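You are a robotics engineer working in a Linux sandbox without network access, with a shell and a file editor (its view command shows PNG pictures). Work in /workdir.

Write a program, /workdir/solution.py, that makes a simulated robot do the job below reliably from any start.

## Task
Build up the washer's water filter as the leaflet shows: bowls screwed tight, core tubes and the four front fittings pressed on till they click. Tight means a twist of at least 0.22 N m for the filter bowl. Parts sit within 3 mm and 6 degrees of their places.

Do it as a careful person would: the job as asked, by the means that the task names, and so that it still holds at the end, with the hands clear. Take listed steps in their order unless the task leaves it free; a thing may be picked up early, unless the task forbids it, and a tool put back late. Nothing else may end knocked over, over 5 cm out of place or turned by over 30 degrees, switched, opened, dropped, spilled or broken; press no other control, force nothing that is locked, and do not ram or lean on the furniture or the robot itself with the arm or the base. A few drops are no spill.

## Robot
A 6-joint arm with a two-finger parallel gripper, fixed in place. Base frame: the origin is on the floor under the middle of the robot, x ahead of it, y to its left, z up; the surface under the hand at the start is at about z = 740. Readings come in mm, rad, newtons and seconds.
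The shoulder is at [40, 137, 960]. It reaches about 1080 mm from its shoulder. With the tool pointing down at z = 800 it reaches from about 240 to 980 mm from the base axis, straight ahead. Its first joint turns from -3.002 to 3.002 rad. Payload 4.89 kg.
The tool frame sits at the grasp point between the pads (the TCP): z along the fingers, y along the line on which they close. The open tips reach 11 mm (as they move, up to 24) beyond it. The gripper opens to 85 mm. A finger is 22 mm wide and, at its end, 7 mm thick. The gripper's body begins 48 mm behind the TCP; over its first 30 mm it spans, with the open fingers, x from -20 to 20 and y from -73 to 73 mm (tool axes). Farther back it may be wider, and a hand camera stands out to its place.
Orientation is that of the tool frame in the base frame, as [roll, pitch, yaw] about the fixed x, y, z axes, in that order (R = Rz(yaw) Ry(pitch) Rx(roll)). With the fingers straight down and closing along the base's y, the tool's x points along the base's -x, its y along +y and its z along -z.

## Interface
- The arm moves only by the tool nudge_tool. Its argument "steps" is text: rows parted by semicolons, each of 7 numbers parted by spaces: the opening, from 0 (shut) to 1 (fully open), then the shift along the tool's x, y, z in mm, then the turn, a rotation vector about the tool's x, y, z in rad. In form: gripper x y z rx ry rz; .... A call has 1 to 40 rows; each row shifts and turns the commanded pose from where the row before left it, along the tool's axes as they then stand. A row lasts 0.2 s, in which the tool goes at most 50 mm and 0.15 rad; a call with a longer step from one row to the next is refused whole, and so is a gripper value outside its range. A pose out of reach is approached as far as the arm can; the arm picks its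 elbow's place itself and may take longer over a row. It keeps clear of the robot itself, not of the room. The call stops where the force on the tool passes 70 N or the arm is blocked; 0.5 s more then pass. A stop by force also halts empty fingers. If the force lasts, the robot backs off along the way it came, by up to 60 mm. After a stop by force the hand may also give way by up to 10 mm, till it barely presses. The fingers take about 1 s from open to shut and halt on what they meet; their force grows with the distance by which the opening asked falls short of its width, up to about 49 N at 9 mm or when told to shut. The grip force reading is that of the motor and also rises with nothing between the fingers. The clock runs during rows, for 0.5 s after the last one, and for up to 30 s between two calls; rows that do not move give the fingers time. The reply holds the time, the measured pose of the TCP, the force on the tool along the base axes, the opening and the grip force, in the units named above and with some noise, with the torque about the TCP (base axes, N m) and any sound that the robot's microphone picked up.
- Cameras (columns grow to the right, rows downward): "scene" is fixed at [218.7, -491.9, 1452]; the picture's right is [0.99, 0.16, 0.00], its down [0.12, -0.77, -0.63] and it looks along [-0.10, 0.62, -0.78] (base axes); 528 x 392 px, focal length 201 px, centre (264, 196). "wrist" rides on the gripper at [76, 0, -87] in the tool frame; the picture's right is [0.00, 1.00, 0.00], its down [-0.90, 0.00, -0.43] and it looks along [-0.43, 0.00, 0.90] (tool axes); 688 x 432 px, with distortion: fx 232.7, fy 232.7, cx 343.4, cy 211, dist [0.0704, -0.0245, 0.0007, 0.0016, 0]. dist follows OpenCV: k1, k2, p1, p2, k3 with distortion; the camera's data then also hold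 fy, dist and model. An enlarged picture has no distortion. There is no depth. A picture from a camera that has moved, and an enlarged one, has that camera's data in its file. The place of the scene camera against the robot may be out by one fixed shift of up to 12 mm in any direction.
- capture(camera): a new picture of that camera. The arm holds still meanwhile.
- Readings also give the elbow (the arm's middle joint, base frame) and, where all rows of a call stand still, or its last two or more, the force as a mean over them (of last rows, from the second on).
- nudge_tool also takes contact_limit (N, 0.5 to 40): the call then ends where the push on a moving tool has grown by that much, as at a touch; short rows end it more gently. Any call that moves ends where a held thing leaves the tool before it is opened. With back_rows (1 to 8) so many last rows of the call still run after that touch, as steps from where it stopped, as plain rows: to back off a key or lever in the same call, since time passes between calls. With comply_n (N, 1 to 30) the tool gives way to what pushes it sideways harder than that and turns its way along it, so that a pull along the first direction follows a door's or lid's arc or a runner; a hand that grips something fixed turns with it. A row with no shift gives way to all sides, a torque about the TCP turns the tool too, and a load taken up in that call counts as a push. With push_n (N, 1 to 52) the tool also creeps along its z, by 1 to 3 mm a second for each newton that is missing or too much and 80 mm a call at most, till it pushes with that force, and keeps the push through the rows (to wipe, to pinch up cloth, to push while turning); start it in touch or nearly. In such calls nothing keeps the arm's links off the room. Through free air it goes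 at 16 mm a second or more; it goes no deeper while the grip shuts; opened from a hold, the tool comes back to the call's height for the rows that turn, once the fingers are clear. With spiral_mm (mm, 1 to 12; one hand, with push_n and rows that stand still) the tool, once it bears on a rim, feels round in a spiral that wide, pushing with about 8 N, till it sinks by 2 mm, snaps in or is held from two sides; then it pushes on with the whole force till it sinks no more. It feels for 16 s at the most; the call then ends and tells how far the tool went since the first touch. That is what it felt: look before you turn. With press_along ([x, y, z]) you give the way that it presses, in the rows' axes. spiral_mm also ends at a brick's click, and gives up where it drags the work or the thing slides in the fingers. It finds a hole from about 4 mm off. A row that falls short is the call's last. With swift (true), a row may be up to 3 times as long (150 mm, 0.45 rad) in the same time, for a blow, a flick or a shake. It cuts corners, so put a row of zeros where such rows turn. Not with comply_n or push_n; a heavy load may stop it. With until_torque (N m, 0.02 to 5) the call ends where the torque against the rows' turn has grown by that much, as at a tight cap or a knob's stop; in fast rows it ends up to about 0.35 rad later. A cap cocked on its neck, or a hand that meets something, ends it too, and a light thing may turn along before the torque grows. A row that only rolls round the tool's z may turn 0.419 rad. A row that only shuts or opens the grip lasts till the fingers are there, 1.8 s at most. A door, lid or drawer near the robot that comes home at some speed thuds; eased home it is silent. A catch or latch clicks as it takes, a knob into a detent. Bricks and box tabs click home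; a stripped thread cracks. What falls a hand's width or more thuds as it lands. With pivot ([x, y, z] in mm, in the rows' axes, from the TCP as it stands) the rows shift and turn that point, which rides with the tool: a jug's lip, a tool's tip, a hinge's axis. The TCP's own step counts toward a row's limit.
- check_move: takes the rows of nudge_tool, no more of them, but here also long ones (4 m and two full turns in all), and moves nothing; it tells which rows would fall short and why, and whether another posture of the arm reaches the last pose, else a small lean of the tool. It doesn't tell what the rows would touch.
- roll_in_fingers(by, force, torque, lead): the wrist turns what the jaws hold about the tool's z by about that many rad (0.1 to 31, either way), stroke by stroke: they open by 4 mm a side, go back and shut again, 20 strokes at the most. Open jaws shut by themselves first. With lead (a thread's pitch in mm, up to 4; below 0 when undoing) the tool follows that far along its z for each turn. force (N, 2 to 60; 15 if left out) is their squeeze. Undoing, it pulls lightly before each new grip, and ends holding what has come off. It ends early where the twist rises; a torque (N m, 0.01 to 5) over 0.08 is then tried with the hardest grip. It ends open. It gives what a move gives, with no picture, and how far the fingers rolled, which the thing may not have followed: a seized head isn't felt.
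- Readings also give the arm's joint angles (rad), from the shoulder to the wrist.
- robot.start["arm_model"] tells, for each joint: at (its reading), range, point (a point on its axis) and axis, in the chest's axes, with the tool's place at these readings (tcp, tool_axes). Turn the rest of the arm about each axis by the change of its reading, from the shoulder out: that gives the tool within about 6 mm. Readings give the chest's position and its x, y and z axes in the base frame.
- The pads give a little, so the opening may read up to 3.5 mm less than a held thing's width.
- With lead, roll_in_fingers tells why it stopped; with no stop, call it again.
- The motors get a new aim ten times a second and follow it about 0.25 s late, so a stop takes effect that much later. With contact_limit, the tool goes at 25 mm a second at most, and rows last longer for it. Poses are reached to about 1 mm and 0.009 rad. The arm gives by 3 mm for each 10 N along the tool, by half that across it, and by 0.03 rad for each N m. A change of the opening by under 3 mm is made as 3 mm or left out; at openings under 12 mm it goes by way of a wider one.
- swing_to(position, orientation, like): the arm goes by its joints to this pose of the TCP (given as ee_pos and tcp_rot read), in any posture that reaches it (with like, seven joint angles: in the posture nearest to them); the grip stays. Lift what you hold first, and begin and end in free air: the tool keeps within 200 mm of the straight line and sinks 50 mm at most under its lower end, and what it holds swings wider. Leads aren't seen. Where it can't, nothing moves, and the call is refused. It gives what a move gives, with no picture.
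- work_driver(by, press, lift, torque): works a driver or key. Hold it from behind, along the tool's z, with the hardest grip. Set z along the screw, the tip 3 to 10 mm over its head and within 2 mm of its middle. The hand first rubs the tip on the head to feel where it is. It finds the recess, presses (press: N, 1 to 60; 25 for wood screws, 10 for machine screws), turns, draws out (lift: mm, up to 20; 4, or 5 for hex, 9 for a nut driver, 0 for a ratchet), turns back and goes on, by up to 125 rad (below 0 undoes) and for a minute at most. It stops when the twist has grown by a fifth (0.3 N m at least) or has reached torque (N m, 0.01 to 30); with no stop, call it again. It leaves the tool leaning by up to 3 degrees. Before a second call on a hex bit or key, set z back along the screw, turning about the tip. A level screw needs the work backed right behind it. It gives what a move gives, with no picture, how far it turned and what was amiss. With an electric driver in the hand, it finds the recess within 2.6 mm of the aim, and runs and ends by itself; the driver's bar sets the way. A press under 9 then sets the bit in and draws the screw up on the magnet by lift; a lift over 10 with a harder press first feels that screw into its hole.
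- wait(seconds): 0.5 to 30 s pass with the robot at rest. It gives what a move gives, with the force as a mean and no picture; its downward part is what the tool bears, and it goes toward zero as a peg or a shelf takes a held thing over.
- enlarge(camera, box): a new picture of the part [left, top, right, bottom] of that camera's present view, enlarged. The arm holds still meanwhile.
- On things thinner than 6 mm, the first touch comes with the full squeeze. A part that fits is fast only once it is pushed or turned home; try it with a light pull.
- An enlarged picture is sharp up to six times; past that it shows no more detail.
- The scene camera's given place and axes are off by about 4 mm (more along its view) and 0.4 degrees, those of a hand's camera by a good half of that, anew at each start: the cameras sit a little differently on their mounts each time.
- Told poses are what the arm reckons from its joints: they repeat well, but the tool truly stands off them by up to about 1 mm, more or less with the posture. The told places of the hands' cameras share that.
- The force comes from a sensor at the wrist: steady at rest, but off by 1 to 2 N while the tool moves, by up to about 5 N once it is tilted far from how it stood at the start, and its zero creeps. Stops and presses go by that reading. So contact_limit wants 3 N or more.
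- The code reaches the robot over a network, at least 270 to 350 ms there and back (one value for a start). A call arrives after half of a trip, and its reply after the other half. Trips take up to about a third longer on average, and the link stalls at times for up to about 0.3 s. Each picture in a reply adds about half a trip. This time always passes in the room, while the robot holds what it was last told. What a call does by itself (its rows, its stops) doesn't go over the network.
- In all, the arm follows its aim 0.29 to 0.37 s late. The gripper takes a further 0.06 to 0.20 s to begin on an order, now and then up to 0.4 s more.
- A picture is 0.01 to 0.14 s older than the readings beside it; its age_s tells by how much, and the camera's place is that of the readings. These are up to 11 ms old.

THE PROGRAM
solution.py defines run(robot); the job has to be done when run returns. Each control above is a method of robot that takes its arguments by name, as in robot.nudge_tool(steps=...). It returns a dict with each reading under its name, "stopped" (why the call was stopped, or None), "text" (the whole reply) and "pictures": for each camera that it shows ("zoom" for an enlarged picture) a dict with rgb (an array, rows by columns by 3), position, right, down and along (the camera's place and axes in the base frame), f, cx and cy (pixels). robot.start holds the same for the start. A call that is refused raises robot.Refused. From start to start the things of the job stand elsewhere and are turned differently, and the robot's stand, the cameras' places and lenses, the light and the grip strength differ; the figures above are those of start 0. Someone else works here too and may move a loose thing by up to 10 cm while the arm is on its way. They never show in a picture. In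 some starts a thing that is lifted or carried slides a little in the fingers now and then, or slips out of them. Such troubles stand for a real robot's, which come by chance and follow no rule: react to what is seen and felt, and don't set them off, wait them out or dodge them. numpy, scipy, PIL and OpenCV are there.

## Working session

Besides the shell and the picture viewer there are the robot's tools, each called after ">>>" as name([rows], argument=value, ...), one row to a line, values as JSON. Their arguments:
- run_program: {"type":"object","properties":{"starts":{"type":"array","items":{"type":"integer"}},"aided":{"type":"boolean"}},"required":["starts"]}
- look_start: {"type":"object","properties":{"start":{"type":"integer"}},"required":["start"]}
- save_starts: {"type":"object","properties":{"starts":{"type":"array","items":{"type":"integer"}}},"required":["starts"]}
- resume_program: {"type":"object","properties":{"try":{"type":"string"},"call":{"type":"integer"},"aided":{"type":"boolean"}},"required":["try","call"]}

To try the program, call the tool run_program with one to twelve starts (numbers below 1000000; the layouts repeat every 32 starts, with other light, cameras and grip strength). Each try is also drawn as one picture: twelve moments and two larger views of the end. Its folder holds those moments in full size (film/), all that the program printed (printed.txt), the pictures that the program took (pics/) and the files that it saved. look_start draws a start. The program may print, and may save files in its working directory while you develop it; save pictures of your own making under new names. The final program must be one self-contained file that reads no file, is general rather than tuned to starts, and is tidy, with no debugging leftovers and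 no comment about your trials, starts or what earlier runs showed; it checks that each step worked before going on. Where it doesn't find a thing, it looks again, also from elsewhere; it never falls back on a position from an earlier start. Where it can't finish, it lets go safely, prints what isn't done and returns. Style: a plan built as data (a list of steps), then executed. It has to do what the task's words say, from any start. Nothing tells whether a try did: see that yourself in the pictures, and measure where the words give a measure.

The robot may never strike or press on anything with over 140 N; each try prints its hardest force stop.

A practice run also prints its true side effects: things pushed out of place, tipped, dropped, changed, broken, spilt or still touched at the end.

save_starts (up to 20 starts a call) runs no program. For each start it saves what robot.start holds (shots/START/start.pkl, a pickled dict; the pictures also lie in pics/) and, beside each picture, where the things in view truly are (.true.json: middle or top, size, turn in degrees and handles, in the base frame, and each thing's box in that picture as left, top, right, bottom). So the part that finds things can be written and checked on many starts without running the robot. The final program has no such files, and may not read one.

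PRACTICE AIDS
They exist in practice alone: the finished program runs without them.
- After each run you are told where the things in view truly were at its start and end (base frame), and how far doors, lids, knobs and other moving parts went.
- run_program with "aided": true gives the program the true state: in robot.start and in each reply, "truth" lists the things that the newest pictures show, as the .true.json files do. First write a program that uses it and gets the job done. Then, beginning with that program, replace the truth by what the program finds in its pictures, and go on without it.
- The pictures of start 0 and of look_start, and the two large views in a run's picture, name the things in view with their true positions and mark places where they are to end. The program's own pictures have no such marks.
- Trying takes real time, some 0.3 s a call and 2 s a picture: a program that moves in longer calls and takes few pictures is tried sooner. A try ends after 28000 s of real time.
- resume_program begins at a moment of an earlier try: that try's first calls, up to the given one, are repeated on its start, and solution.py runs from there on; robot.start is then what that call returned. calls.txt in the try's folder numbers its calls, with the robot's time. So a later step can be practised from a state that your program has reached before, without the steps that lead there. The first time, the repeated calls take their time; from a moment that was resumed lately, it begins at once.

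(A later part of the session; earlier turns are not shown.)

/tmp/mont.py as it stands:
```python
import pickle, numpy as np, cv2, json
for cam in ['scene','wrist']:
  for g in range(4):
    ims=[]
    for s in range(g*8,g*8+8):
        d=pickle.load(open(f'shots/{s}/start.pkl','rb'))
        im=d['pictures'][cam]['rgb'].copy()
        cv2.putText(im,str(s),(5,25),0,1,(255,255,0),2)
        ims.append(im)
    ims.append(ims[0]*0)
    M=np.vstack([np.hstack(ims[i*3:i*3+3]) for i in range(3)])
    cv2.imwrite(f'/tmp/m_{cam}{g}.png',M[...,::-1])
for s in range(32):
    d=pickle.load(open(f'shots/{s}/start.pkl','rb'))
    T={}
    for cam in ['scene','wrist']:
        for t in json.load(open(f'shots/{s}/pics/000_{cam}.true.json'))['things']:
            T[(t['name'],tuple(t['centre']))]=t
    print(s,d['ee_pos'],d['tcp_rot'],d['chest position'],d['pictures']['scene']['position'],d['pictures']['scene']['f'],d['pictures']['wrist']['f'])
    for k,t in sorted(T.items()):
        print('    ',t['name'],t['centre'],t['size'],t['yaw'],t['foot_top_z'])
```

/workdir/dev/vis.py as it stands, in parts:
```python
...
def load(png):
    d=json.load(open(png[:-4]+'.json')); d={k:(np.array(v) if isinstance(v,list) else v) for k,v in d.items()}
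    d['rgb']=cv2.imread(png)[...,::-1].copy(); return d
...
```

```bash
cd /workdir && cat src/b_vision.py && cat dev/build.sh && cat dev/base3.py
```

```text
# ---------------------------------------------------------------------- seeing

class Camera:
    """The wrist camera: its place on the hand, as told and as corrected, and its white."""

    def __init__(self, start):
        picture = start['pictures']['wrist']
        self.f, self.centre = picture['f'], np.array([picture['cx'], picture['cy']])
        self.size = np.array(picture['rgb'].shape[1::-1])
        self.offset = (np.array(picture['position']) - start['ee_pos']) @ self.told(picture)
        self.mount = measured_axes(start).T @ self.told(picture)
        self.correction = np.zeros(6)
        self.white = np.ones(3)

    @staticmethod
    def told(picture):
        return np.array([picture['right'], picture['down'], picture['along']]).T

    def box(self, tcp, tool, points):
        """The part of the camera's view that holds these points."""
        local = (points - tcp) @ tool @ self.mount - self.offset
        pixels = self.centre + self.f * local[:, :2] / local[:, 2:].clip(20)
        low, high = pixels.min(0).clip(0, self.size), pixels.max(0).clip(0, self.size)
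        size = self.size * np.clip(((high - low) / self.size).max(), 0.2, 1)
        corner = ((low + high - size) / 2).clip(0, self.size - size)
        return [int(round(edge)) for edge in (*corner, *(corner + size))]


def measured_axes(reading):
    return Rotation.from_euler('xyz', reading['tcp_rot']).as_matrix()


class View:
    """An enlarged wrist picture with the pose and the opening of the hand that took it."""

    def __init__(self, camera, picture, reading):
        self.camera = camera
        self.image = cv2.GaussianBlur(picture['rgb'].astype(np.float32), (0, 0), 1.0)
        self.size = np.array(self.image.shape[1::-1])
        self.f, self.centre = picture['f'], np.array([picture['cx'], picture['cy']]) - 0.5
        self.told = camera.told(picture)
        self.tcp, self.tool = np.array(reading['ee_pos']), self.told @ camera.mount.T
        self.opening = reading['opening']

    def pose(self, correction=None):
        correction = self.camera.correction if correction is None else correction
        return (self.tcp + self.told @ (self.camera.offset + correction[:3]),
                self.told @ turn(correction[3:]))

    @property
    def eye(self):
        return self.pose()[0]

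    def project(self, points, correction=None):
        eye, axes = self.pose(correction)
        local = (points - eye) @ axes
        return self.centre + self.f * local[..., :2] / local[..., 2:].clip(1)

    def scale(self, points):
        """Pixels per mm at these points."""
        eye, axes = self.pose()
        return self.f / ((points - eye) @ axes[:, 2]).clip(1)

    def sample(self, pixels):
        grid = pixels.reshape(len(pixels), -1, 2).astype(np.float32)
        colours = cv2.remap(self.image, grid, None, cv2.INTER_LINEAR,
                            borderMode=cv2.BORDER_REPLICATE)
        return colours.reshape(*pixels.shape[:-1], 3) / self.camera.white

    def sees(self, points, cylinders=()):
        """Which of the points lie in the picture with neither hand nor cylinder before them."""
        pixels = self.project(points)
        seen = ((pixels > 2) & (pixels < self.size - 3)).all(1)
        start, ray = (self.eye - self.tcp) @ self.tool, (points[seen] - self.eye) @ self.tool
        ray[abs(ray) < 1e-6] = 1e-6
        hidden = hidden_by_cylinders(self.eye, points[seen], cylinders)
        for low, high in hand_boxes(self.opening)[:7]:
            first, last = (low - start) / ray, (high - start) / ray
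            hidden |= np.minimum(first, last).max(1) < np.maximum(first, last).min(1).clip(None, 1)
        seen[seen] = ~hidden
        return seen

    def from_above(self, grid, height):
        """The picture laid onto a level grid of places, and where it shows that grid."""
        points = np.dstack([grid, np.full(grid.shape[:2], height)])
        coarse = points[::4, ::4]
        seen = self.sees(coarse.reshape(-1, 3)).reshape(coarse.shape[:2])
        seen = seen.repeat(4, 0).repeat(4, 1)[:len(points), :points.shape[1]]
        return self.sample(self.project(points)), seen


def level_grid(centre, half, step):
    offsets = np.arange(-half, half + step / 2, step)
    return np.dstack(np.meshgrid(centre[0] + offsets, centre[1] + offsets))


def blueness(colours):
    return colours[..., 2] - colours[..., 0]


def match_edges(view, points, tangents, window, signed):
    """Looks up to window mm across each model edge for the picture's edge.

    Gives the pixels found, the normals there, how far off each lay in mm, and a weight.
    A signed edge has blue on its left, seen from above."""
    pixels, scale = view.project(points), view.scale(points)
    along = unit(view.project(points + 0.1 * tangents) - pixels + 1e-9)
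    normals = np.stack([along[:, 1], -along[:, 0]], axis=1)
    reach = max(window * np.median(scale), 1.5)
    steps = np.arange(-np.ceil(2 * reach) - 3, np.ceil(2 * reach) + 4) / 2
    profile = view.sample(pixels[:, None] + steps[None, :, None] * normals[:, None])
    change, steps = profile[:, 4:] - profile[:, :-4], steps[2:-2]
    strength = blueness(change) if signed else np.linalg.norm(change, axis=2)
    before, middle, after = strength[:, :-2], strength[:, 1:-1], strength[:, 2:]
    merit = middle * (middle >= before) * (middle > after) / (1 + (steps[1:-1] / reach) ** 2)
    best = np.arange(len(points)), merit.argmax(1)
    bend = np.minimum(before[best] - 2 * middle[best] + after[best], -1e-6)
    shift = steps[1:-1][best[1]] + (0.25 * (before[best] - after[best]) / bend).clip(-0.5, 0.5)
    weight = merit[best].clip(0) ** 2 / (merit[best] ** 2 + 6.0 ** 2)
    return pixels + shift[:, None] * normals, normals, shift / scale, weight


def align(views, model, guess, spread, windows):
    """Fits a model's parameters so that its edges lie on the pictures' edges.

    spread says how far each parameter may be off. Gives the parameters and, for each
    view, the share of the visible edges that the picture bears out."""
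    guess, spread = np.array(guess, float), np.array(spread, float)
    values = guess.copy()
    for window in windows:
        matches = []
        for view in views:
            local, tangents = model.edges(values, view)
            if len(local) >= 8:
                points = model.place(values, local)
                tangents = model.place(values, local + tangents) - points
                found, normals, _, weight = match_edges(view, points, tangents, window,
                                                        model.signed)
                matches.append((view, local, found, normals / view.scale(points)[:, None], weight))
        if not matches:
            break

        def misfit(trial):
            return np.concatenate([((model.project(trial, view, local) - found) * normals).sum(1)
                                   for view, local, found, normals, _ in matches])

        weights = np.concatenate([match[-1] for match in matches])
        errors = misfit(values)
        slopes = np.stack([(misfit(values + 1e-3 * step) - errors) / 1e-3
                           for step in np.diag(spread)], axis=1)
        move = np.zeros(len(values))
        for tolerance in np.array([1, 0.5, 0.3, 0.2, 0.2]) * window:
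            trust = weights / (1 + ((errors + slopes @ move) / tolerance) ** 2) / window ** 2
            move = -np.linalg.solve(slopes.T @ (trust[:, None] * slopes) + np.eye(len(move)),
                                    slopes.T @ (trust * errors) + (values - guess) / spread)
        values = values + move * spread
        model.adopt(values)
    return values, np.array([support(view, model, values) for view in views])


def support(view, model, values):
    """The share of a model's visible edges that the picture shows; nan if few are in view."""
    local, tangents = model.edges(values, view)
    if len(local) < 20:
        return np.nan
    points = model.place(values, local)
    tangents = model.place(values, local + tangents) - points
    _, _, off, weight = match_edges(view, points, tangents, 1.5, model.signed)
    return np.mean(weight / (1 + (off / np.maximum(0.6, 1 / view.scale(points))) ** 4))


class Model:
    """Edges in a frame of their own, which the parameters place in the room."""
    signed = False

    def __init__(self, others=()):
        self.others = list(others)

    def project(self, values, view, local):
        return view.project(self.place(values, local))

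    def adopt(self, values):
        pass


class HeadModel(Model):
    """The head's painted rings and the plate's far edges; parameters x, y, yaw."""
    signed = True

    def place(self, values, local):
        return on_head(values, local)

    def edges(self, values, view):
        spokes = circle(72)
        lines = [((x, y, PLATE) + radius * spokes, way * np.cross(UP, spokes))
                 for x, y in NECKS for radius, way in zip(PAINT_RADII, (1, -1))]
        eye = (view.eye - [*values[:2], 0]) @ turn(values[2] * UP)
        for outward in circle(4):
            along = np.cross(UP, outward)
            distance, length = abs(outward[:2]) @ PLATE_HALF, abs(along[:2]) @ PLATE_HALF
            if eye @ outward < distance - 10:
                steps = np.arange(5 - length, length - 4, 5)[:, None]
                lines.append((distance * outward + PLATE * UP + steps * along,
                              np.tile(along, (len(steps), 1))))
        local, tangents = (np.concatenate(column) for column in zip(*lines))
        hiding = [(*cylinder[:4], cylinder[4] + 2)
                  for cylinder in head_cylinders(values) + self.others]
        seen = view.sees(on_head(values, local), hiding)
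        return local[seen], tangents[seen]


class MountModel(HeadModel):
    """The head's pose, followed by the six corrections of the camera's mount."""

    def __init__(self, camera):
        super().__init__()
        self.camera = camera

    def project(self, values, view, local):
        return view.project(self.place(values, local), values[3:])

    def adopt(self, values):
        self.camera.correction = values[3:]


def head_cylinders(pose):
    necks = [(on_head(pose, (x, y, 0)), np.eye(3), PLATE, NECK_TOP, NECK_RADIUS) for x, y in NECKS]
    return necks + [(on_head(pose, (x, y, 0)), np.eye(3), PLATE, PIN_TOP, 6) for x, y in PINS]


def spot_head(view, step=3.0):
    """Searches a view for the blue plate with its three rings; gives its pose and a score."""
    ahead = view.eye + 150 * view.pose()[1][:, 2]
    grid = level_grid(ahead, 540, step)
    colours, seen = view.from_above(grid, PLATE)
    blue = (blueness(colours) / (colours.sum(2) + 30) * 25 - 2).clip(-1, 1) * seen
    near = level_grid((0, 0), 168, step)
    best = (-1.0, None)
    for yaw in np.radians(np.arange(0, 360, 4)):
        local = near @ turn(yaw * UP)[:2, :2]
        outside = (abs(local) - PLATE_HALF).max(2)
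        off_neck = np.min([np.linalg.norm(local - neck, axis=2) for neck in NECKS], axis=0)
        plate = (outside < 0) & (off_neck > PAINT_RADII[1])
        rest = ((outside > 0) & (outside < 15)) | (abs(off_neck - 27) < 8)
        template = (plate / plate.sum() - rest / rest.sum()) / 2
        scores = cv2.filter2D(blue.astype(np.float32), -1, template, borderType=cv2.BORDER_CONSTANT)
        cell = np.unravel_index(scores.argmax(), scores.shape)
        if scores[cell] > best[0]:
            best = (scores[cell], np.array([*grid[cell], yaw]))
    return best[1], best[0]
#!/bin/bash
# build.sh [extra files]: sol.py = sources; solution.py = sources + extras
cd /workdir; cat src/*.py > dev/sol.py; cat src/*.py "$@" > solution.py
import numpy as np, cv2, pickle, re
from scipy.spatial.transform import Rotation as Rot
def Rof(r): return Rot.from_euler('xyz', r['tcp_rot']).as_matrix()
def down(yaw,tilt=0): return Rot.from_euler('z', yaw).as_matrix() @ np.diag([-1.,1,-1])@Rot.from_euler('y',-tilt).as_matrix()
def tip(w): return 11+np.sqrt(57.15**2-(w/2-5)**2)*.94-43.1*.94
class A:
    def __init__(s, robot):
        s.r=robot; s.last=robot.start; s.g=min(1,s.last['opening']/85); s.sync()
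        if s.last['grasp_force']>20: s.g=0
    def sync(s): s.cp=s.p; s.cR=s.R
    @property
    def p(s): return np.array(s.last['ee_pos'],float)
    @property
    def R(s): return Rof(s.last)
    def log(s,tag):
        r=s.last
        extra=[l for l in r['text'].split('\n') if l.split(':')[0] not in ('t','ee_pos','tcp_rot','ft_force','wrist_torque','opening','grasp_force','joint angles','elbow','chest position','chest axes',"joints allow a turn about the tool's z of")]
        extra=[e.replace('the force on the tool changed by as much as was asked; the commanded pose now lies on the row\'s line, as far along as the tool got','TOUCH') for e in extra]
        print(f"{r['t']:.0f} {tag} p{r['ee_pos']} e{(s.p-s.cp).round(1)} r{(Rot.from_matrix(s.R@s.cR.T).as_rotvec()*1e3).round()} F{r['ft_force']} T{r['wrist_torque']} o{r['opening']} g{r['grasp_force']}",[e[:300] for e in extra if not e.startswith('mean')] or '')
    def nudge(s,rows,tag='',**k):
        poses=[(s.cp,s.cR)]
        for r in rows:
            p,R=poses[-1]; poses.append((p+R@np.array(r[1:4],float),R@Rot.from_rotvec(r[4:]).as_matrix()))
        s.last=s.r.nudge_tool(steps='; '.join(' '.join(f'{x:.5f}' for x in r) for r in rows),**k)
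        s.g=rows[-1][0]; s.cp,s.cR=poses[-1]
        t=s.last['text']
        if "row's line" in t:
            i=int(re.search(r'row (\d+)',s.last['stopped'] if 'row' in s.last['stopped'] else t).group(1)); (p0,R0),(p1,R1)=poses[i-1],poses[i]
            d=p1-p0; s.cp=p0+d*((s.p-p0)@d)/max(d@d,1e-9); s.cR=R1
        elif s.last['stopped']: s.sync()
        s.log(tag)
        return s.last
    def go(s,*way,R=None,w=None,step=45,tag='go',**k):
        g=s.g if w is None else w/85; rows=[]; cp,cR=s.cp,s.cR
        for q in way:
            p,R1=q if isinstance(q,tuple) else (q,cR if R is None else R)
            p=np.array(p,float); rv=Rot.from_matrix(cR.T@R1).as_rotvec(); d=p-cp
            n=int(max(1,np.ceil(np.linalg.norm(d)/step),np.ceil(np.linalg.norm(rv)/0.14)))
            for i in range(n):
                Ri=cR@Rot.from_rotvec(rv*i/n).as_matrix(); rows.append([g,*(Ri.T@d/n),*(rv/n)])
            cp,cR=p,R1
        while rows:
            r=s.nudge(rows[:40],tag,**k); rows=rows[40:]
            if r['stopped']: return r
        if np.linalg.norm(r['ft_force'])<4 and not k and tag=='go':
            e=s.p-s.cp; er=Rot.from_matrix(s.R@s.cR.T).as_rotvec()
            if np.linalg.norm(e)>1.5 or np.linalg.norm(er)>.009:
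                s.sync(); return s.go((cp,cR),tag='fix')
        return r
    def z(s,z,**k): return s.go([s.cp[0],s.cp[1],z],**k)
    def grip(s,w): return s.nudge([[w/85,0,0,0,0,0,0]],f'grip{w}')
    def still(s): return s.nudge([[s.g,0,0,0,0,0,0]],'still')
    def over(s,xy,z,R,safe=930,w=None,**k):
        return s.go(([s.cp[0],s.cp[1],max(safe,s.cp[2])],s.cR),([xy[0],xy[1],safe],R),([xy[0],xy[1],z],R),w=w,**k)
    def push(s,n,rows=5,**k): return s.nudge([[s.g,0,0,0,0,0,0]]*rows,f'push{n}',push_n=n,**k)
    def roll(s,**k):
        s.last=s.r.roll_in_fingers(**k); s.log('roll'); s.sync(); s.g=s.last['opening']/85
    def snap(s,near=None,box=(163,60,523,290)):
        r=s.r.enlarge(camera='wrist',box=list(box))
        print('   ',[(t['name'][-9:],t['centre'],t['tilt'],t['yaw'],t['foot_top_z']) for t in r.get('truth',[]) if near is not None and np.linalg.norm(np.array(t['centre'][:2])-near[:2])<30])
        return r
def H(x,y):
    a=np.radians(33.69); return np.array([625.72+np.cos(a)*x-np.sin(a)*y,262.03+np.sin(a)*x+np.cos(a)*y])
```

```bash
cd /workdir && cat dev/vis.py && cat /tmp/t1.py /tmp/t2.py && cat dev/mont.py && ls runs && ls runs/021_start1 runs/021_start1/pics | head -60 && ls shots/0 shots/0/pics
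```

```text
import numpy as np, cv2, pickle, json, glob
from scipy.spatial.transform import Rotation as Rot
from scipy.optimize import least_squares
from scipy.ndimage import map_coordinates
def load(png):
    d=json.load(open(png[:-4]+'.json')); d={k:(np.array(v) if isinstance(v,list) else v) for k,v in d.items()}
    d['rgb']=cv2.imread(png)[...,::-1].copy(); return d
def project(pic,P,cal=None):
    A=np.array([pic['right'],pic['down'],pic['along']])
    q=(np.asarray(P,float)-pic['position'])@A.T
    if cal is not None: q=(q-cal[:3])@Rot.from_rotvec(cal[3:]).as_matrix()
    x,y=q[...,0]/q[...,2],q[...,1]/q[...,2]
    if 'dist' in pic:
        k1,k2,p1,p2,k3=pic['dist']; r2=x*x+y*y; k=1+r2*(k1+r2*(k2+r2*k3))
        x,y=x*k+2*p1*x*y+p2*(r2+2*x*x), y*k+p1*(r2+2*y*y)+2*p2*x*y
    return np.stack([pic['cx']+pic['f']*x,pic['cy']+pic.get('fy',pic['f'])*y],-1)
def ortho(pic,c,z,half,res,cal=None,yaw=0):
    g=np.arange(-half,half,res); X,Y=np.meshgrid(g,-g)
    cs,sn=np.cos(yaw),np.sin(yaw)
    P=np.stack([c[0]+cs*X-sn*Y,c[1]+sn*X+cs*Y,X*0+z],-1)
    uv=project(pic,P,cal).astype(np.float32)
    return cv2.remap(pic['rgb'],uv[...,0],uv[...,1],cv2.INTER_LINEAR)
def hidden(cam,P,cyls):
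    # cyls: (x,y,r,z0,z1)
    h=np.zeros(len(P),bool); d=cam-P
    for x,y,r,z0,z1 in cyls:
        t0=np.maximum((z0-P[:,2])/d[:,2],1e-3); t1=(z1-P[:,2])/d[:,2]
        e=P[:,:2]-[x,y]; t=np.clip(-(e*d[:,:2]).sum(1)/(d[:,:2]**2).sum(1),t0,np.maximum(t0,t1))
        h|=(t1>t0)&(np.linalg.norm(e+t[:,None]*d[:,:2],axis=1)<r)
    return h
def edges(pic,uv,n,w,sign=0):
    s=np.arange(-w,w+.01,.5); pts=uv[:,None]+s[None,:,None]*n[:,None]
    im=pic.setdefault('blur',cv2.GaussianBlur(pic['rgb'].astype(np.float32),(0,0),.8))
    v=cv2.remap(im,pts[...,0].astype(np.float32),pts[...,1].astype(np.float32),cv2.INTER_LINEAR)
    g=v[:,2:]-v[:,:-2]
    g=np.linalg.norm(g,axis=2) if sign==0 else sign*g.sum(2)/1.7
    i=np.clip(g.argmax(1),1,g.shape[1]-2); k=np.arange(len(i))
    a,b,c=g[k,i-1],g[k,i],g[k,i+1]
    off=s[i+1]+.5*np.clip(.5*(a-c)/np.minimum(a-2*b+c,-1e-6),-1,1)
    H,W=im.shape[:2]
    ok=(b>6)&(b>=a)&(b>=c)&(pts[...,0].min(1)>1)&(pts[...,0].max(1)<W-2)&(pts[...,1].min(1)>1)&(pts[...,1].max(1)<H-2)
    return uv+off[:,None]*n,ok
def fit(pics,par,free,model,widths=(3,1.5,.8,.6),occl=None,show=None,prior=None):
    th=np.linspace(0,2*np.pi,72,endpoint=False); U=np.stack([np.cos(th),np.sin(th),0*th],1)
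    def pts(par): return np.concatenate([np.array(c[:3])+c[3]*U for c in model(par)])
    def cal(par): return np.array([par.get(k,0) for k in 'c0 c1 c2 c3 c4 c5'.split()])*[1,1,1,1e-3,1e-3,1e-3]
    for w in widths:
        obs=[]
        for j,pic in enumerate(pics):
            C=model(par); P=pts(par); uv=project(pic,P,cal(par))
            T=np.tile(np.stack([-U[:,1],U[:,0],0*th],1),(len(C),1)); t=project(pic,P+.1*T,cal(par))-uv
            n=np.stack([t[:,1],-t[:,0]],1); n/=np.linalg.norm(n,axis=1)[:,None]
            sc=pic['f']/((P.mean(0)-pic['position'])@pic['along'])
            e,ok=edges(pic,uv,n,max(1.5,w*sc))
            ok&=(P-pic['position'])@pic['along']>30
            if occl: ok&=~hidden(pic['position'],P,occl(par))
            for ci,c in enumerate(C):
                if len(c)>4:
                    dd=pic['position'][:2]-np.array(c[:2]); fac=(U[:,:2]@dd-c[3])*c[4]>0
                    ok[ci*72:ci*72+72]&=fac
            obs.append((ok,e[ok],n[ok],sc))
        def res(x):
            q=dict(par); q.update(zip(free,x)); P=pts(q)
            r=[((project(pic,P[ok]+[q.get(f'dx{pic.get("g")}',0),q.get(f'dy{pic.get("g")}',0),q.get(f'dz{pic.get("g")}',0)],cal(q))-e)*n).sum(1)/sc for pic,(ok,e,n,sc) in zip(pics,obs)]
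            if prior: r.append(np.array([q[k]*v for k,v in prior.items()]))
            return np.concatenate(r)
        r=least_squares(res,[par[k] for k in free],loss='soft_l1',f_scale=.1); par.update(zip(free,r.x))
    print('n',len(r.fun),'med',np.median(abs(r.fun)).round(3),{k:round(float(par[k]),2) for k in free})
    if show:
        ims=[]
        for pic in pics:
            im=pic['rgb'][:432].copy()
            for u,v in project(pic,pts(par),cal(par)):
                if abs(u)<2000 and abs(v)<2000: cv2.circle(im,(int(u*16),int(v*16)),12,(255,0,255),-1,cv2.LINE_AA,4)
            ims.append(im)
        while len(ims)%2: ims.append(ims[0]*0)
        cv2.imwrite(show,np.vstack([np.hstack(ims[i:i+2]) for i in range(0,len(ims),2)])[...,::-1])
    return par
import sys,pickle,time; sys.path.insert(0,'dev')
from sol import *
np.set_printoptions(precision=2,suppress=True,linewidth=170)
for s in (0,2,3,4,5,6):
    h,D=pickle.load(open(f'runs/013_start{s}/data.pkl','rb')); S=pickle.load(open(f'shots/{s}/start.pkl','rb'))
    print(s,h['centre'],h['yaw'])
    for sub in ([0,1,2,3,4,5,6,7,8],[0,1,2,7,8],[0,1,2],[3,4,5,6]):
        cam=Camera(S); V=[View(cam,p,r) for r,p in D]
        t=time.time(); g,sc=spot_head(V[1]); t1=time.time()
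        x,sup=align([V[i] for i in sub],MountModel(cam),[*g,0,0,0,0,0,0],[10,10,.1,4,4,4,.008,.008,.008],(10,8,6,4,3,2,1,.7,.7))
        print('  ',round(sc,2),x[:2],np.degrees(x[2]).round(2),x[3:6],x[6:]*1e3,sup,round(t1-t,1),round(time.time()-t1,1))
        if len(sub)==9:
            E=np.array([align([v],HeadModel(),x[:3],[3,3,.03],(2,1,.7))[0]-x[:3] for v in V])*[1,1,135]; print('     per view',E.T)
import sys,pickle,time; sys.path.insert(0,'dev')
import sol
from sol import *
np.set_printoptions(precision=2,suppress=True,linewidth=170)
class G(MountModel):
    # extra: ring r offsets(2), neck dx, outline dx, dy+, dy-, outline dz
    def place(s,v,local):
        L=local.copy(); e=v[9:]
        off=np.array([np.linalg.norm(L[:,:2]-n,axis=1) for n in NECKS]); k=off.argmin(0); d=off.min(0); ring=d<36
        c=np.array(NECKS)[k]; u=(L[:,:2]-c)/d[:,None]
        L[ring,:2]+=(u*np.where(d<32.5,e[0],e[1])[:,None]+np.c_[c[:,0]/85*e[2],0*d])[ring]
        o=~ring
        L[o,0]+=np.sign(L[o,0])*e[3]*(abs(L[o,0])>133)
        L[o,1]+=np.where(L[o,1]>0,e[4],-e[5])*(abs(L[o,1])>66)
        L[o,2]+=e[6]
        return on_head(v,L)
    def project(s,v,view,local): return view.project(s.place(v,local),v[3:9])
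    def adopt(s,v): s.camera.correction=v[3:9]
class C(Model):
    def __init__(s,pose,xy,others=()): s.pose=pose; s.others=[]
    def edges(s,v,view):
        sp=circle(36); L=sp; ok=view.sees(s.place(v,L)); return L[ok],np.cross(UP,sp)[ok]*.05
    def place(s,v,L): return on_head(s.pose,np.array([v[0],v[1],v[2]])+L*v[3])
for s in (0,2,3,4,5,6):
    h,D=pickle.load(open(f'runs/013_start{s}/data.pkl','rb')); S=pickle.load(open(f'shots/{s}/start.pkl','rb'))
    cam=Camera(S); V=[View(cam,p,r) for r,p in D]
    g,sc=spot_head(V[1])
    x,sup=align(V,MountModel(cam),[*g,0,0,0,0,0,0],[10,10,.1,4,4,4,.008,.008,.008],(10,8,6,4,3,2,1,.7,.7))
    y,sup=align(V,G(cam),[*x,0,0,0,0,0,0,0],[10,10,.1,4,4,4,.008,.008,.008]+[1]*7,(1.5,1,.7,.7))
    print(s,y[:2]-x[:2],y[3:6],y[6:9]*1e3,y[9:],sup.mean().round(2))
    if s in (0,6):
      for p in PINS: print('   pin',align(V[:9],C(y,p),[*p,784,4.8],[1,1,2,1],(1.5,1,.7,.5))[0])
      for p in NECKS: print('   neck',align(V[:9],C(y,p),[*p,782,3.4],[1,1,2,1],(1.5,1,.7,.5))[0])
import cv2,glob,numpy as np,sys,os
# usage: mont.py out cols scale files...
out,cols,sc=sys.argv[1],int(sys.argv[2]),float(sys.argv[3])
ims=[]
for f in sys.argv[4:]:
    im=cv2.imread(f); im=cv2.resize(im,(int(688*sc),int(432*sc)),interpolation=cv2.INTER_AREA if sc<1 else cv2.INTER_CUBIC)
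    cv2.putText(im,'/'.join(f.split('/')[-3::2]),(4,16),0,0.5,(0,255,255),1); ims.append(im)
while len(ims)%cols: ims.append(ims[0]*0)
cv2.imwrite(out,np.vstack([np.hstack(ims[i:i+cols]) for i in range(0,len(ims),cols)]))
002_start1
004_start0
005_start0
006_start0
007_start0
008_start0
009_start0
010_start0
011_start0
012_start0
013_start0
013_start2
013_start3
013_start4
013_start5
013_start6
014_start0
015_start0
016_start0
017_start0
018_start0
019_start0
020_start0
021_start1
021_start2
021_start3
021_start4
021_start5
021_start6
runs/021_start1:
calls.txt
film
film.png
log.txt
pics
printed.txt
solution.py

runs/021_start1/pics:
000_scene.json
000_scene.png
000_wrist.json
000_wrist.png
002_wrist.json
002_wrist.png
005_wrist.json
005_wrist.png
007_wrist.json
007_wrist.png
010_wrist.json
010_wrist.png
027_wrist.json
027_wrist.png
044_wrist.json
044_wrist.png
061_wrist.json
061_wrist.png
071_wrist.json
071_wrist.png
087_wrist.json
087_wrist.png
104_wrist.json
104_wrist.png
119_wrist.json
119_wrist.png
134_wrist.json
134_wrist.png
149_wrist.json
149_wrist.png
154_wrist.json
154_wrist.png
169_wrist.json
169_wrist.png
shots/0:
pics
start.pkl

shots/0/pics:
000_scene.json
000_scene.png
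000_scene.true.json
000_wrist.json
000_wrist.png
000_wrist.true.json
```

View /workdir/start0/pics/000_wrist.png

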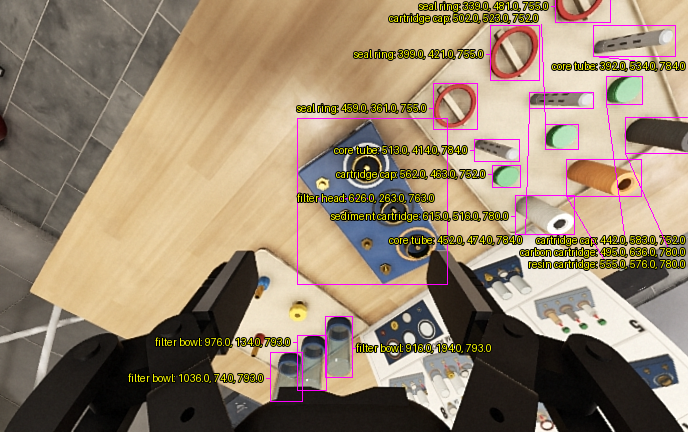

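View /workdir/start0/pics/000_scene.png

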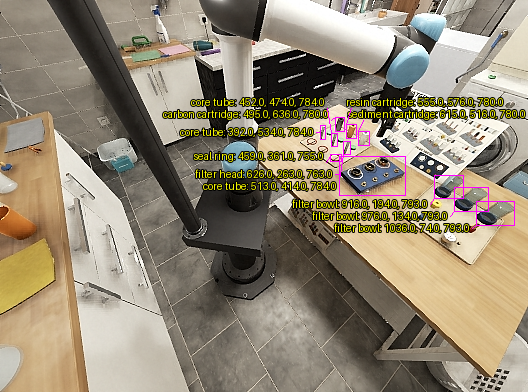

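```bash
cd /workdir && python dev/mont.py /tmp/m.png 2 1 runs/021_start1/pics/0{02,05,07,10}_wrist.png runs/021_start2/pics/0{07,10}_wrist.png; cat solution.py | sed -n 60,140p; for r in runs/0*; do echo $r $(ls $r/pics | grep -c zoom.png); done
```

```text
        print('   ',[(t['name'][-9:],t['centre'],t['tilt'],t['yaw'],t['foot_top_z']) for t in r.get('truth',[]) if near is not None and np.linalg.norm(np.array(t['centre'][:2])-near[:2])<30])
        return r
def H(x,y):
    a=np.radians(33.69); return np.array([625.72+np.cos(a)*x-np.sin(a)*y,262.03+np.sin(a)*x+np.cos(a)*y])
LOG=[]
def run(robot):
    a=A(robot)
    h=[t for t in robot.start['truth'] if t['name']=='filter head'][0]; C=np.array(h['centre'][:2])
    things=[]
    for az in (-0.05,.45,.9):
        a.go(([60+620*np.cos(az),620*np.sin(az),1050],down(az)))
        for t in robot.capture(camera='wrist')['truth']:
            if not any(u['name']==t['name'] and np.linalg.norm(np.subtract(u['centre'],t['centre']))<30 for u in things): things.append(t)
    LOG.append(str([(t['name'],t['centre']) for t in things]))
    order=[('ring',18,22.7),('tube',35,67),('t cartridge',55,63),('n cartridge',55,63),('cap',50,26),('bowl',70,91),('gauge',58,36),('wheel',55,38),('valve',55,38),('tail',42,28)]
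    def near(r,name,p):
        c=[t for t in r.get('truth',[]) if t['name']==name]
        return min(c,key=lambda t:np.linalg.norm(np.array(t['centre'][:2])-p[:2])) if c else None
    n=0
    for key,w,up in order:
        for t in [t for t in things if key in t['name']]:
            P=np.array(t['centre'][:2]); name=t['name']
            if np.hypot(P[0]-60,P[1])>890: continue
            R=down(np.radians(45)); off=R[:2,1]*(24 if key=='ring' else 0)
            a.over(P+off,900,R,w=w,safe=950)
            t1=near(robot.capture(camera='wrist'),name,P)
            if t1 is None or np.linalg.norm(np.array(t1['centre'][:2])-P)>3: print(f"{a.last['t']:.0f}",'MOVED before',name,t['centre'],t1 and (t1['centre'],t1['yaw'],t1['tilt'],t1['foot_top_z'])); continue
            z=t1['foot_top_z'][0]+up
            a.z(z+30); t2=near(a.last,name,P)
            if np.linalg.norm(np.array(t2['centre'][:2])-P)>3: print(f"{a.last['t']:.0f}",'MOVED in descent',name,t['centre'],t2['centre'],t2['tilt']); a.z(950); continue
            a.z(z); a.grip(0); t2=near(a.last,name,P); rel0=np.array(t2['centre'])-a.p; o0=a.last['opening']; n+=1
            def chk(tag):
                t3=near(a.last,name,a.p); d=a.R.T@(np.array(t3['centre'])-a.p-rel0)
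                LOG.append(f"  {name} {tag} {d.round(1)} {t3['tilt']}")
                if np.linalg.norm(d)>2 or t3['tilt']>2: print(f"{a.last['t']:.0f}",n,name,tag,d.round(1),'tilt',t3['tilt'],t3['foot_top_z'],a.last['opening'],a.last['stopped'],'heard' in a.last['text'])
                return np.linalg.norm(d)>25
            a.z(z+120); 
            if chk('lift'): a.grip(w); continue
            a.go([*C,z+120]); 
            if chk('carry'): a.grip(w); continue
            a.still()
            a.go([*(P+off),z+120]); 
            if chk('back'): a.grip(w); continue
            a.z(z+20); a.z(z,step=3,contact_limit=4); a.grip(w); a.z(950)
    print('picked',n)
    open('log.txt','w').write('\n'.join(LOG))
runs/002_start1 0
runs/004_start0 4
runs/005_start0 9
runs/006_start0 14
runs/007_start0 11
runs/008_start0 13
runs/009_start0 8
runs/010_start0 16
runs/011_start0 9
runs/012_start0 11
runs/013_start0 11
runs/013_start2 11
runs/013_start3 11
runs/013_start4 11
runs/013_start5 11
runs/013_start6 11
runs/014_start0 3
runs/015_start0 12
runs/016_start0 10
runs/017_start0 5
runs/018_start0 3
runs/019_start0 3
runs/020_start0 12
runs/021_start1 0
runs/021_start2 0
runs/021_start3 0
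runs/021_start4 0
runs/021_start5 0
runs/021_start6 0
```

View /tmp/m.png

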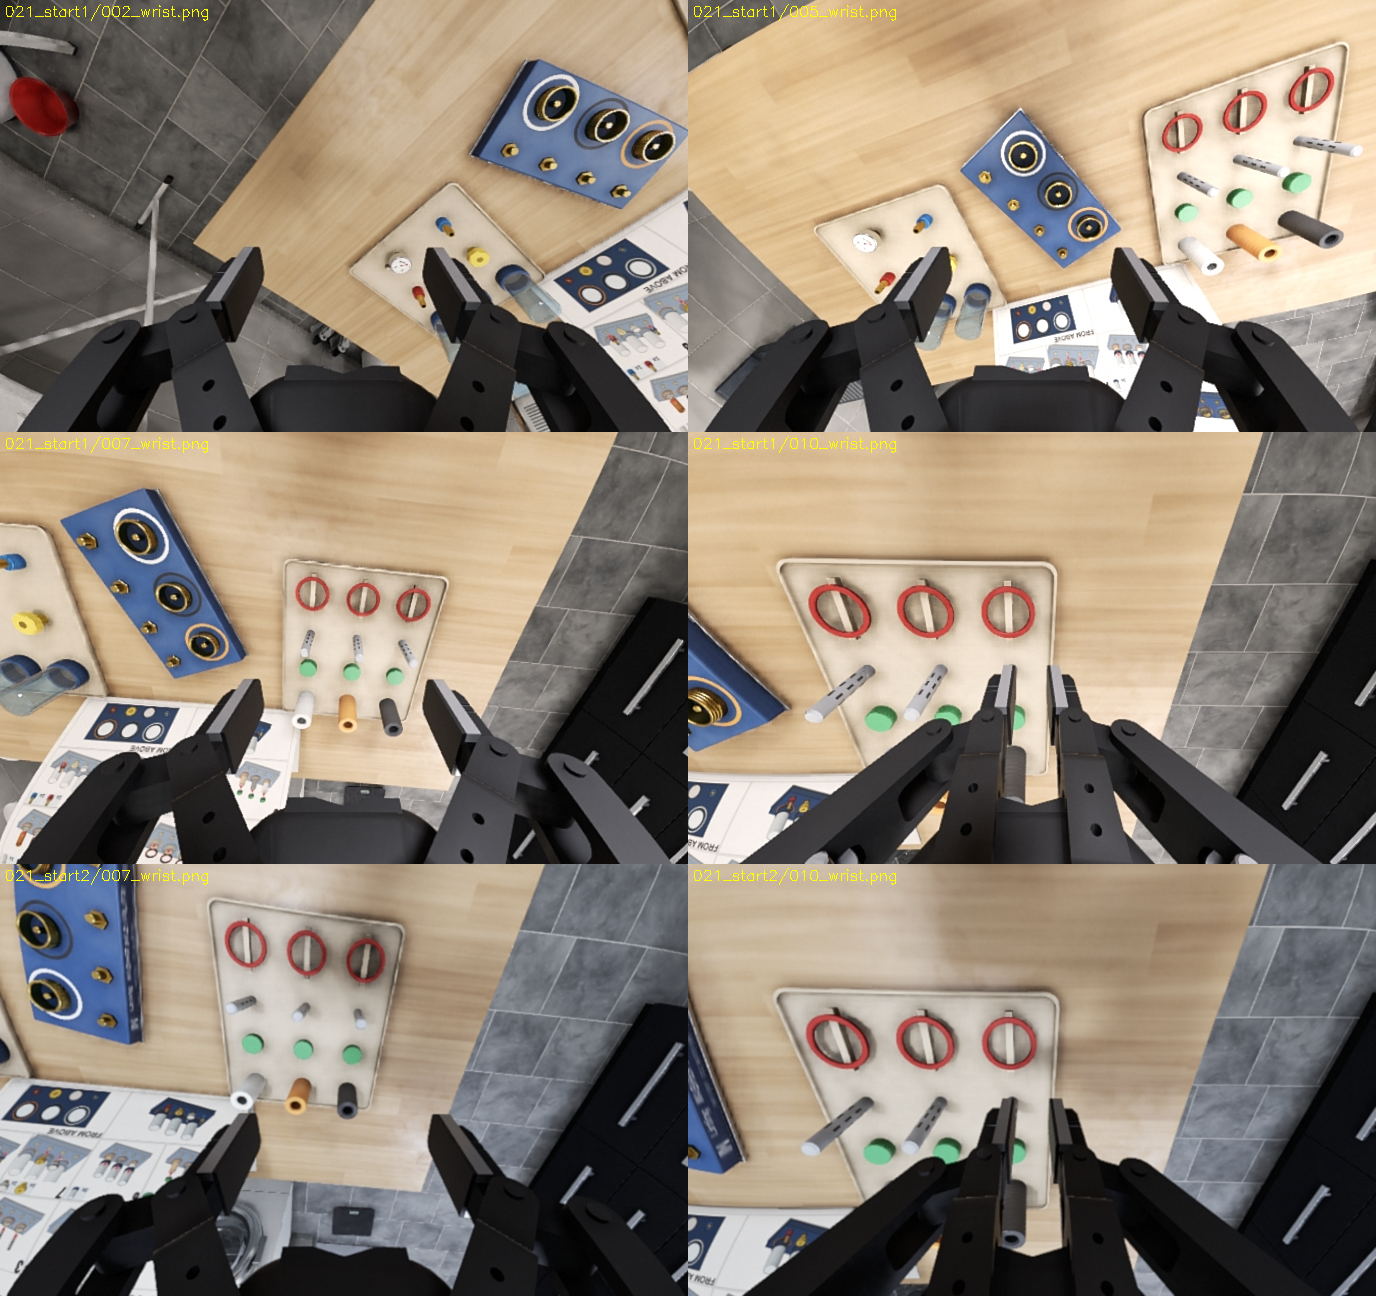

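```bash
cd /workdir && python - <<'E'
import pickle,numpy as np,json,glob
np.set_printoptions(precision=1,suppress=True,linewidth=170)
S=pickle.load(open('shots/0/start.pkl','rb'))
print({k:v for k,v in S.items() if k not in('pictures','text')})
print({k:v for k,v in S['pictures']['wrist'].items() if k!='rgb'})
for s in range(0,32,3):
    S=pickle.load(open(f'shots/{s}/start.pkl','rb')); print(s,S['ee_pos'],S['tcp_rot'],S['joint angles'] if 'joint angles' in S else '',S['chest position'], S['arm_model']['joints'][0] if 'joints' in S['arm_model'] else '')
h,D=pickle.load(open('runs/013_start0/data.pkl','rb')); print(D[0][1]['rgb'].shape,{k:v for k,v in D[0][1].items() if k!='rgb'}); print(h)
E
ls runs/013_start0/pics | head -8; cat runs/013_start0/calls.txt | head -8
```

```text
{'stopped': None, 't': 0.0, 'ee_pos': [522.5, 202.7, 1037.9], 'tcp_rot': [-3.14, 0.0, 3.142], 'ft_force': [0.0, 0.0, 0.0], 'wrist_torque': [0.0, 0.0, 0.0], 'opening': 85.0, 'grasp_force': 0.1, 'joint angles': [0.145, 0.023, 0.0, 1.82, 1.841, 1.573, 0.145], 'elbow': [67.9, 7.9, 1385.0], 'chest position': [0.0, 0.1, 960.1], 'chest axes': [[1.0, 0.0, 0.0], [0.0, 1.0, 0.0], [0.0, 0.0, 1.0]], 'arm_model': {'at': [0.14573, 0.02234, 0.0, 1.81951, 1.84097, 1.57324, 0.14504], 'range': [[-2.96706, 2.96706], [-1.65806, 1.95477], [0.0, 0.0], [0.03491, 2.86234], [-1.15192, 4.76475], [-2.96706, 2.96706], [-3.05433, 3.05433]], 'point': [[60.0, 0.0, 0.0], [40.0, 136.5, 0.0], [40.0, 136.5, 0.0], [68.4, 8.3, 424.9], [442.1, 63.1, 319.9], [423.6, 188.8, 319.9], [522.5, 203.0, 219.8]], 'axis': [[0.0, 0.0, 1.0], [-0.1451, 0.9894, 0.0], [0.0, 0.0, 0.0], [-0.1451, 0.9894, 0.0], [0.1451, -0.9894, 0.0], [-0.9894, -0.1451, 0.0009], [-0.0005, -0.0025, -1.0]], 'slides': [False, False, False, False, False, False, False], 'tcp':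 [522.5, 202.7, 77.8], 'tool_axes': [[-1.0, -0.0006, 0.0005], [-0.0006, 1.0, -0.0025], [-0.0005, -0.0025, -1.0]]}}
{'position': array([ 447.4,  202.4, 1125.4]), 'right': array([-0.,  1., -0.]), 'down': array([0.9, 0. , 0.4]), 'along': array([ 0.4, -0. , -0.9]), 'f': 232.7, 'cx': 343.4, 'cy': 211.0, 'fy': 232.7, 'dist': array([ 0.1, -0. ,  0. ,  0. ,  0. ]), 'model': 'radial', 'age_s': 0.048}
0 [522.5, 202.7, 1037.9] [-3.14, 0.0, 3.142] [0.145, 0.023, 0.0, 1.82, 1.841, 1.573, 0.145] [0.0, 0.1, 960.1] 
3 [538.4, 155.4, 1089.1] [-3.141, 0.0, -3.142] [0.044, -0.009, 0.0, 1.717, 1.709, 1.571, 0.045] [0.0, -0.0, 960.0] 
6 [90.7, 498.8, 1056.2] [-3.142, 0.0, 3.141] [1.237, -0.002, 0.0, 1.796, 1.794, 1.571, 1.237] [-0.1, -0.0, 959.9] 
9 [293.2, 492.5, 1070.5] [-3.142, 0.0, -3.14] [0.88, 0.099, 0.0, 1.651, 1.752, 1.571, 0.878] [0.0, 0.0, 959.9] 
12 [552.3, 95.5, 1092.5] [3.142, 0.0, -3.141] [-0.079, -0.014, 0.0, 1.714, 1.7, 1.571, -0.079] [-0.0, -0.1, 960.0] 
15 [524.3, 303.9, 1094.6] [3.141, 0.0, -3.14] [0.335, 0.115, 0.0, 1.573, 1.688, 1.571, 0.333] [0.0, -0.1, 959.9] 
18 [408.8, 214.4, 1089.0] [3.142, 0.002, -3.141] [0.218, -0.246, 0.0, 1.923, 1.679, 1.573, 0.218] [0.1, 0.0, 960.1] 
21 [268.3, 378.4, 1079.5] [-3.141, 0.0, 3.141] [0.752, -0.183, 0.0, 1.897, 1.716, 1.571, 0.752] [-0.0, -0.0, 959.9] 
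24 [281.2, 568.0, 1067.5] [-3.141, 0.0, -3.142] [0.977, 0.257, 0.0, 1.473, 1.728, 1.571, 0.977] [0.1, 0.3, 959.9] 
27 [364.7, 325.8, 1056.6] [3.142, 0.0, -3.141] [0.513, -0.136, 0.0, 1.918, 1.782, 1.571, 0.513] [0.3, -0.1, 960.2] 
30 [556.8, -65.7, 1096.3] [-3.142, 0.0, -3.142] [-0.403, -0.016, 0.0, 1.705, 1.691, 1.571, -0.403] [-0.0, -0.0, 959.9] 
(433, 688, 3) {'position': array([ 633.1,  338.1, 1037.4]), 'right': array([ 1. , -0.1,  0. ]), 'down': array([-0.1, -0.9,  0.4]), 'along': array([-0. , -0.4, -0.9]), 'f': 330.5, 'cx': 345.1, 'cy': 288.7, 'age_s': 0.048}
{'name': 'filter head', 'centre': [626.0, 263.0, 763.0], 'size': [274.0, 139.0, 46.0], 'yaw': 34.0, 'tilt': 0, 'foot_top_z': [740.0, 786.0]}
000_scene.json
000_scene.png
000_wrist.json
000_wrist.png
003_zoom.json
003_zoom.png
008_zoom.json
008_zoom.png
1 3.3 s nudge_tool
2 4.9 s nudge_tool
3 5.3 s enlarge
4 9.5 s nudge_tool
5 10.9 s nudge_tool
6 11.3 s enlarge
7 15.4 s nudge_tool
8 16.8 s nudge_tool
```

```bash
cd /workdir && python dev/mont.py /tmp/m.png 6 0.36 $(for s in $(seq 0 29); do echo shots/$s/pics/000_wrist.png; done)
```

```text
(no output)
```

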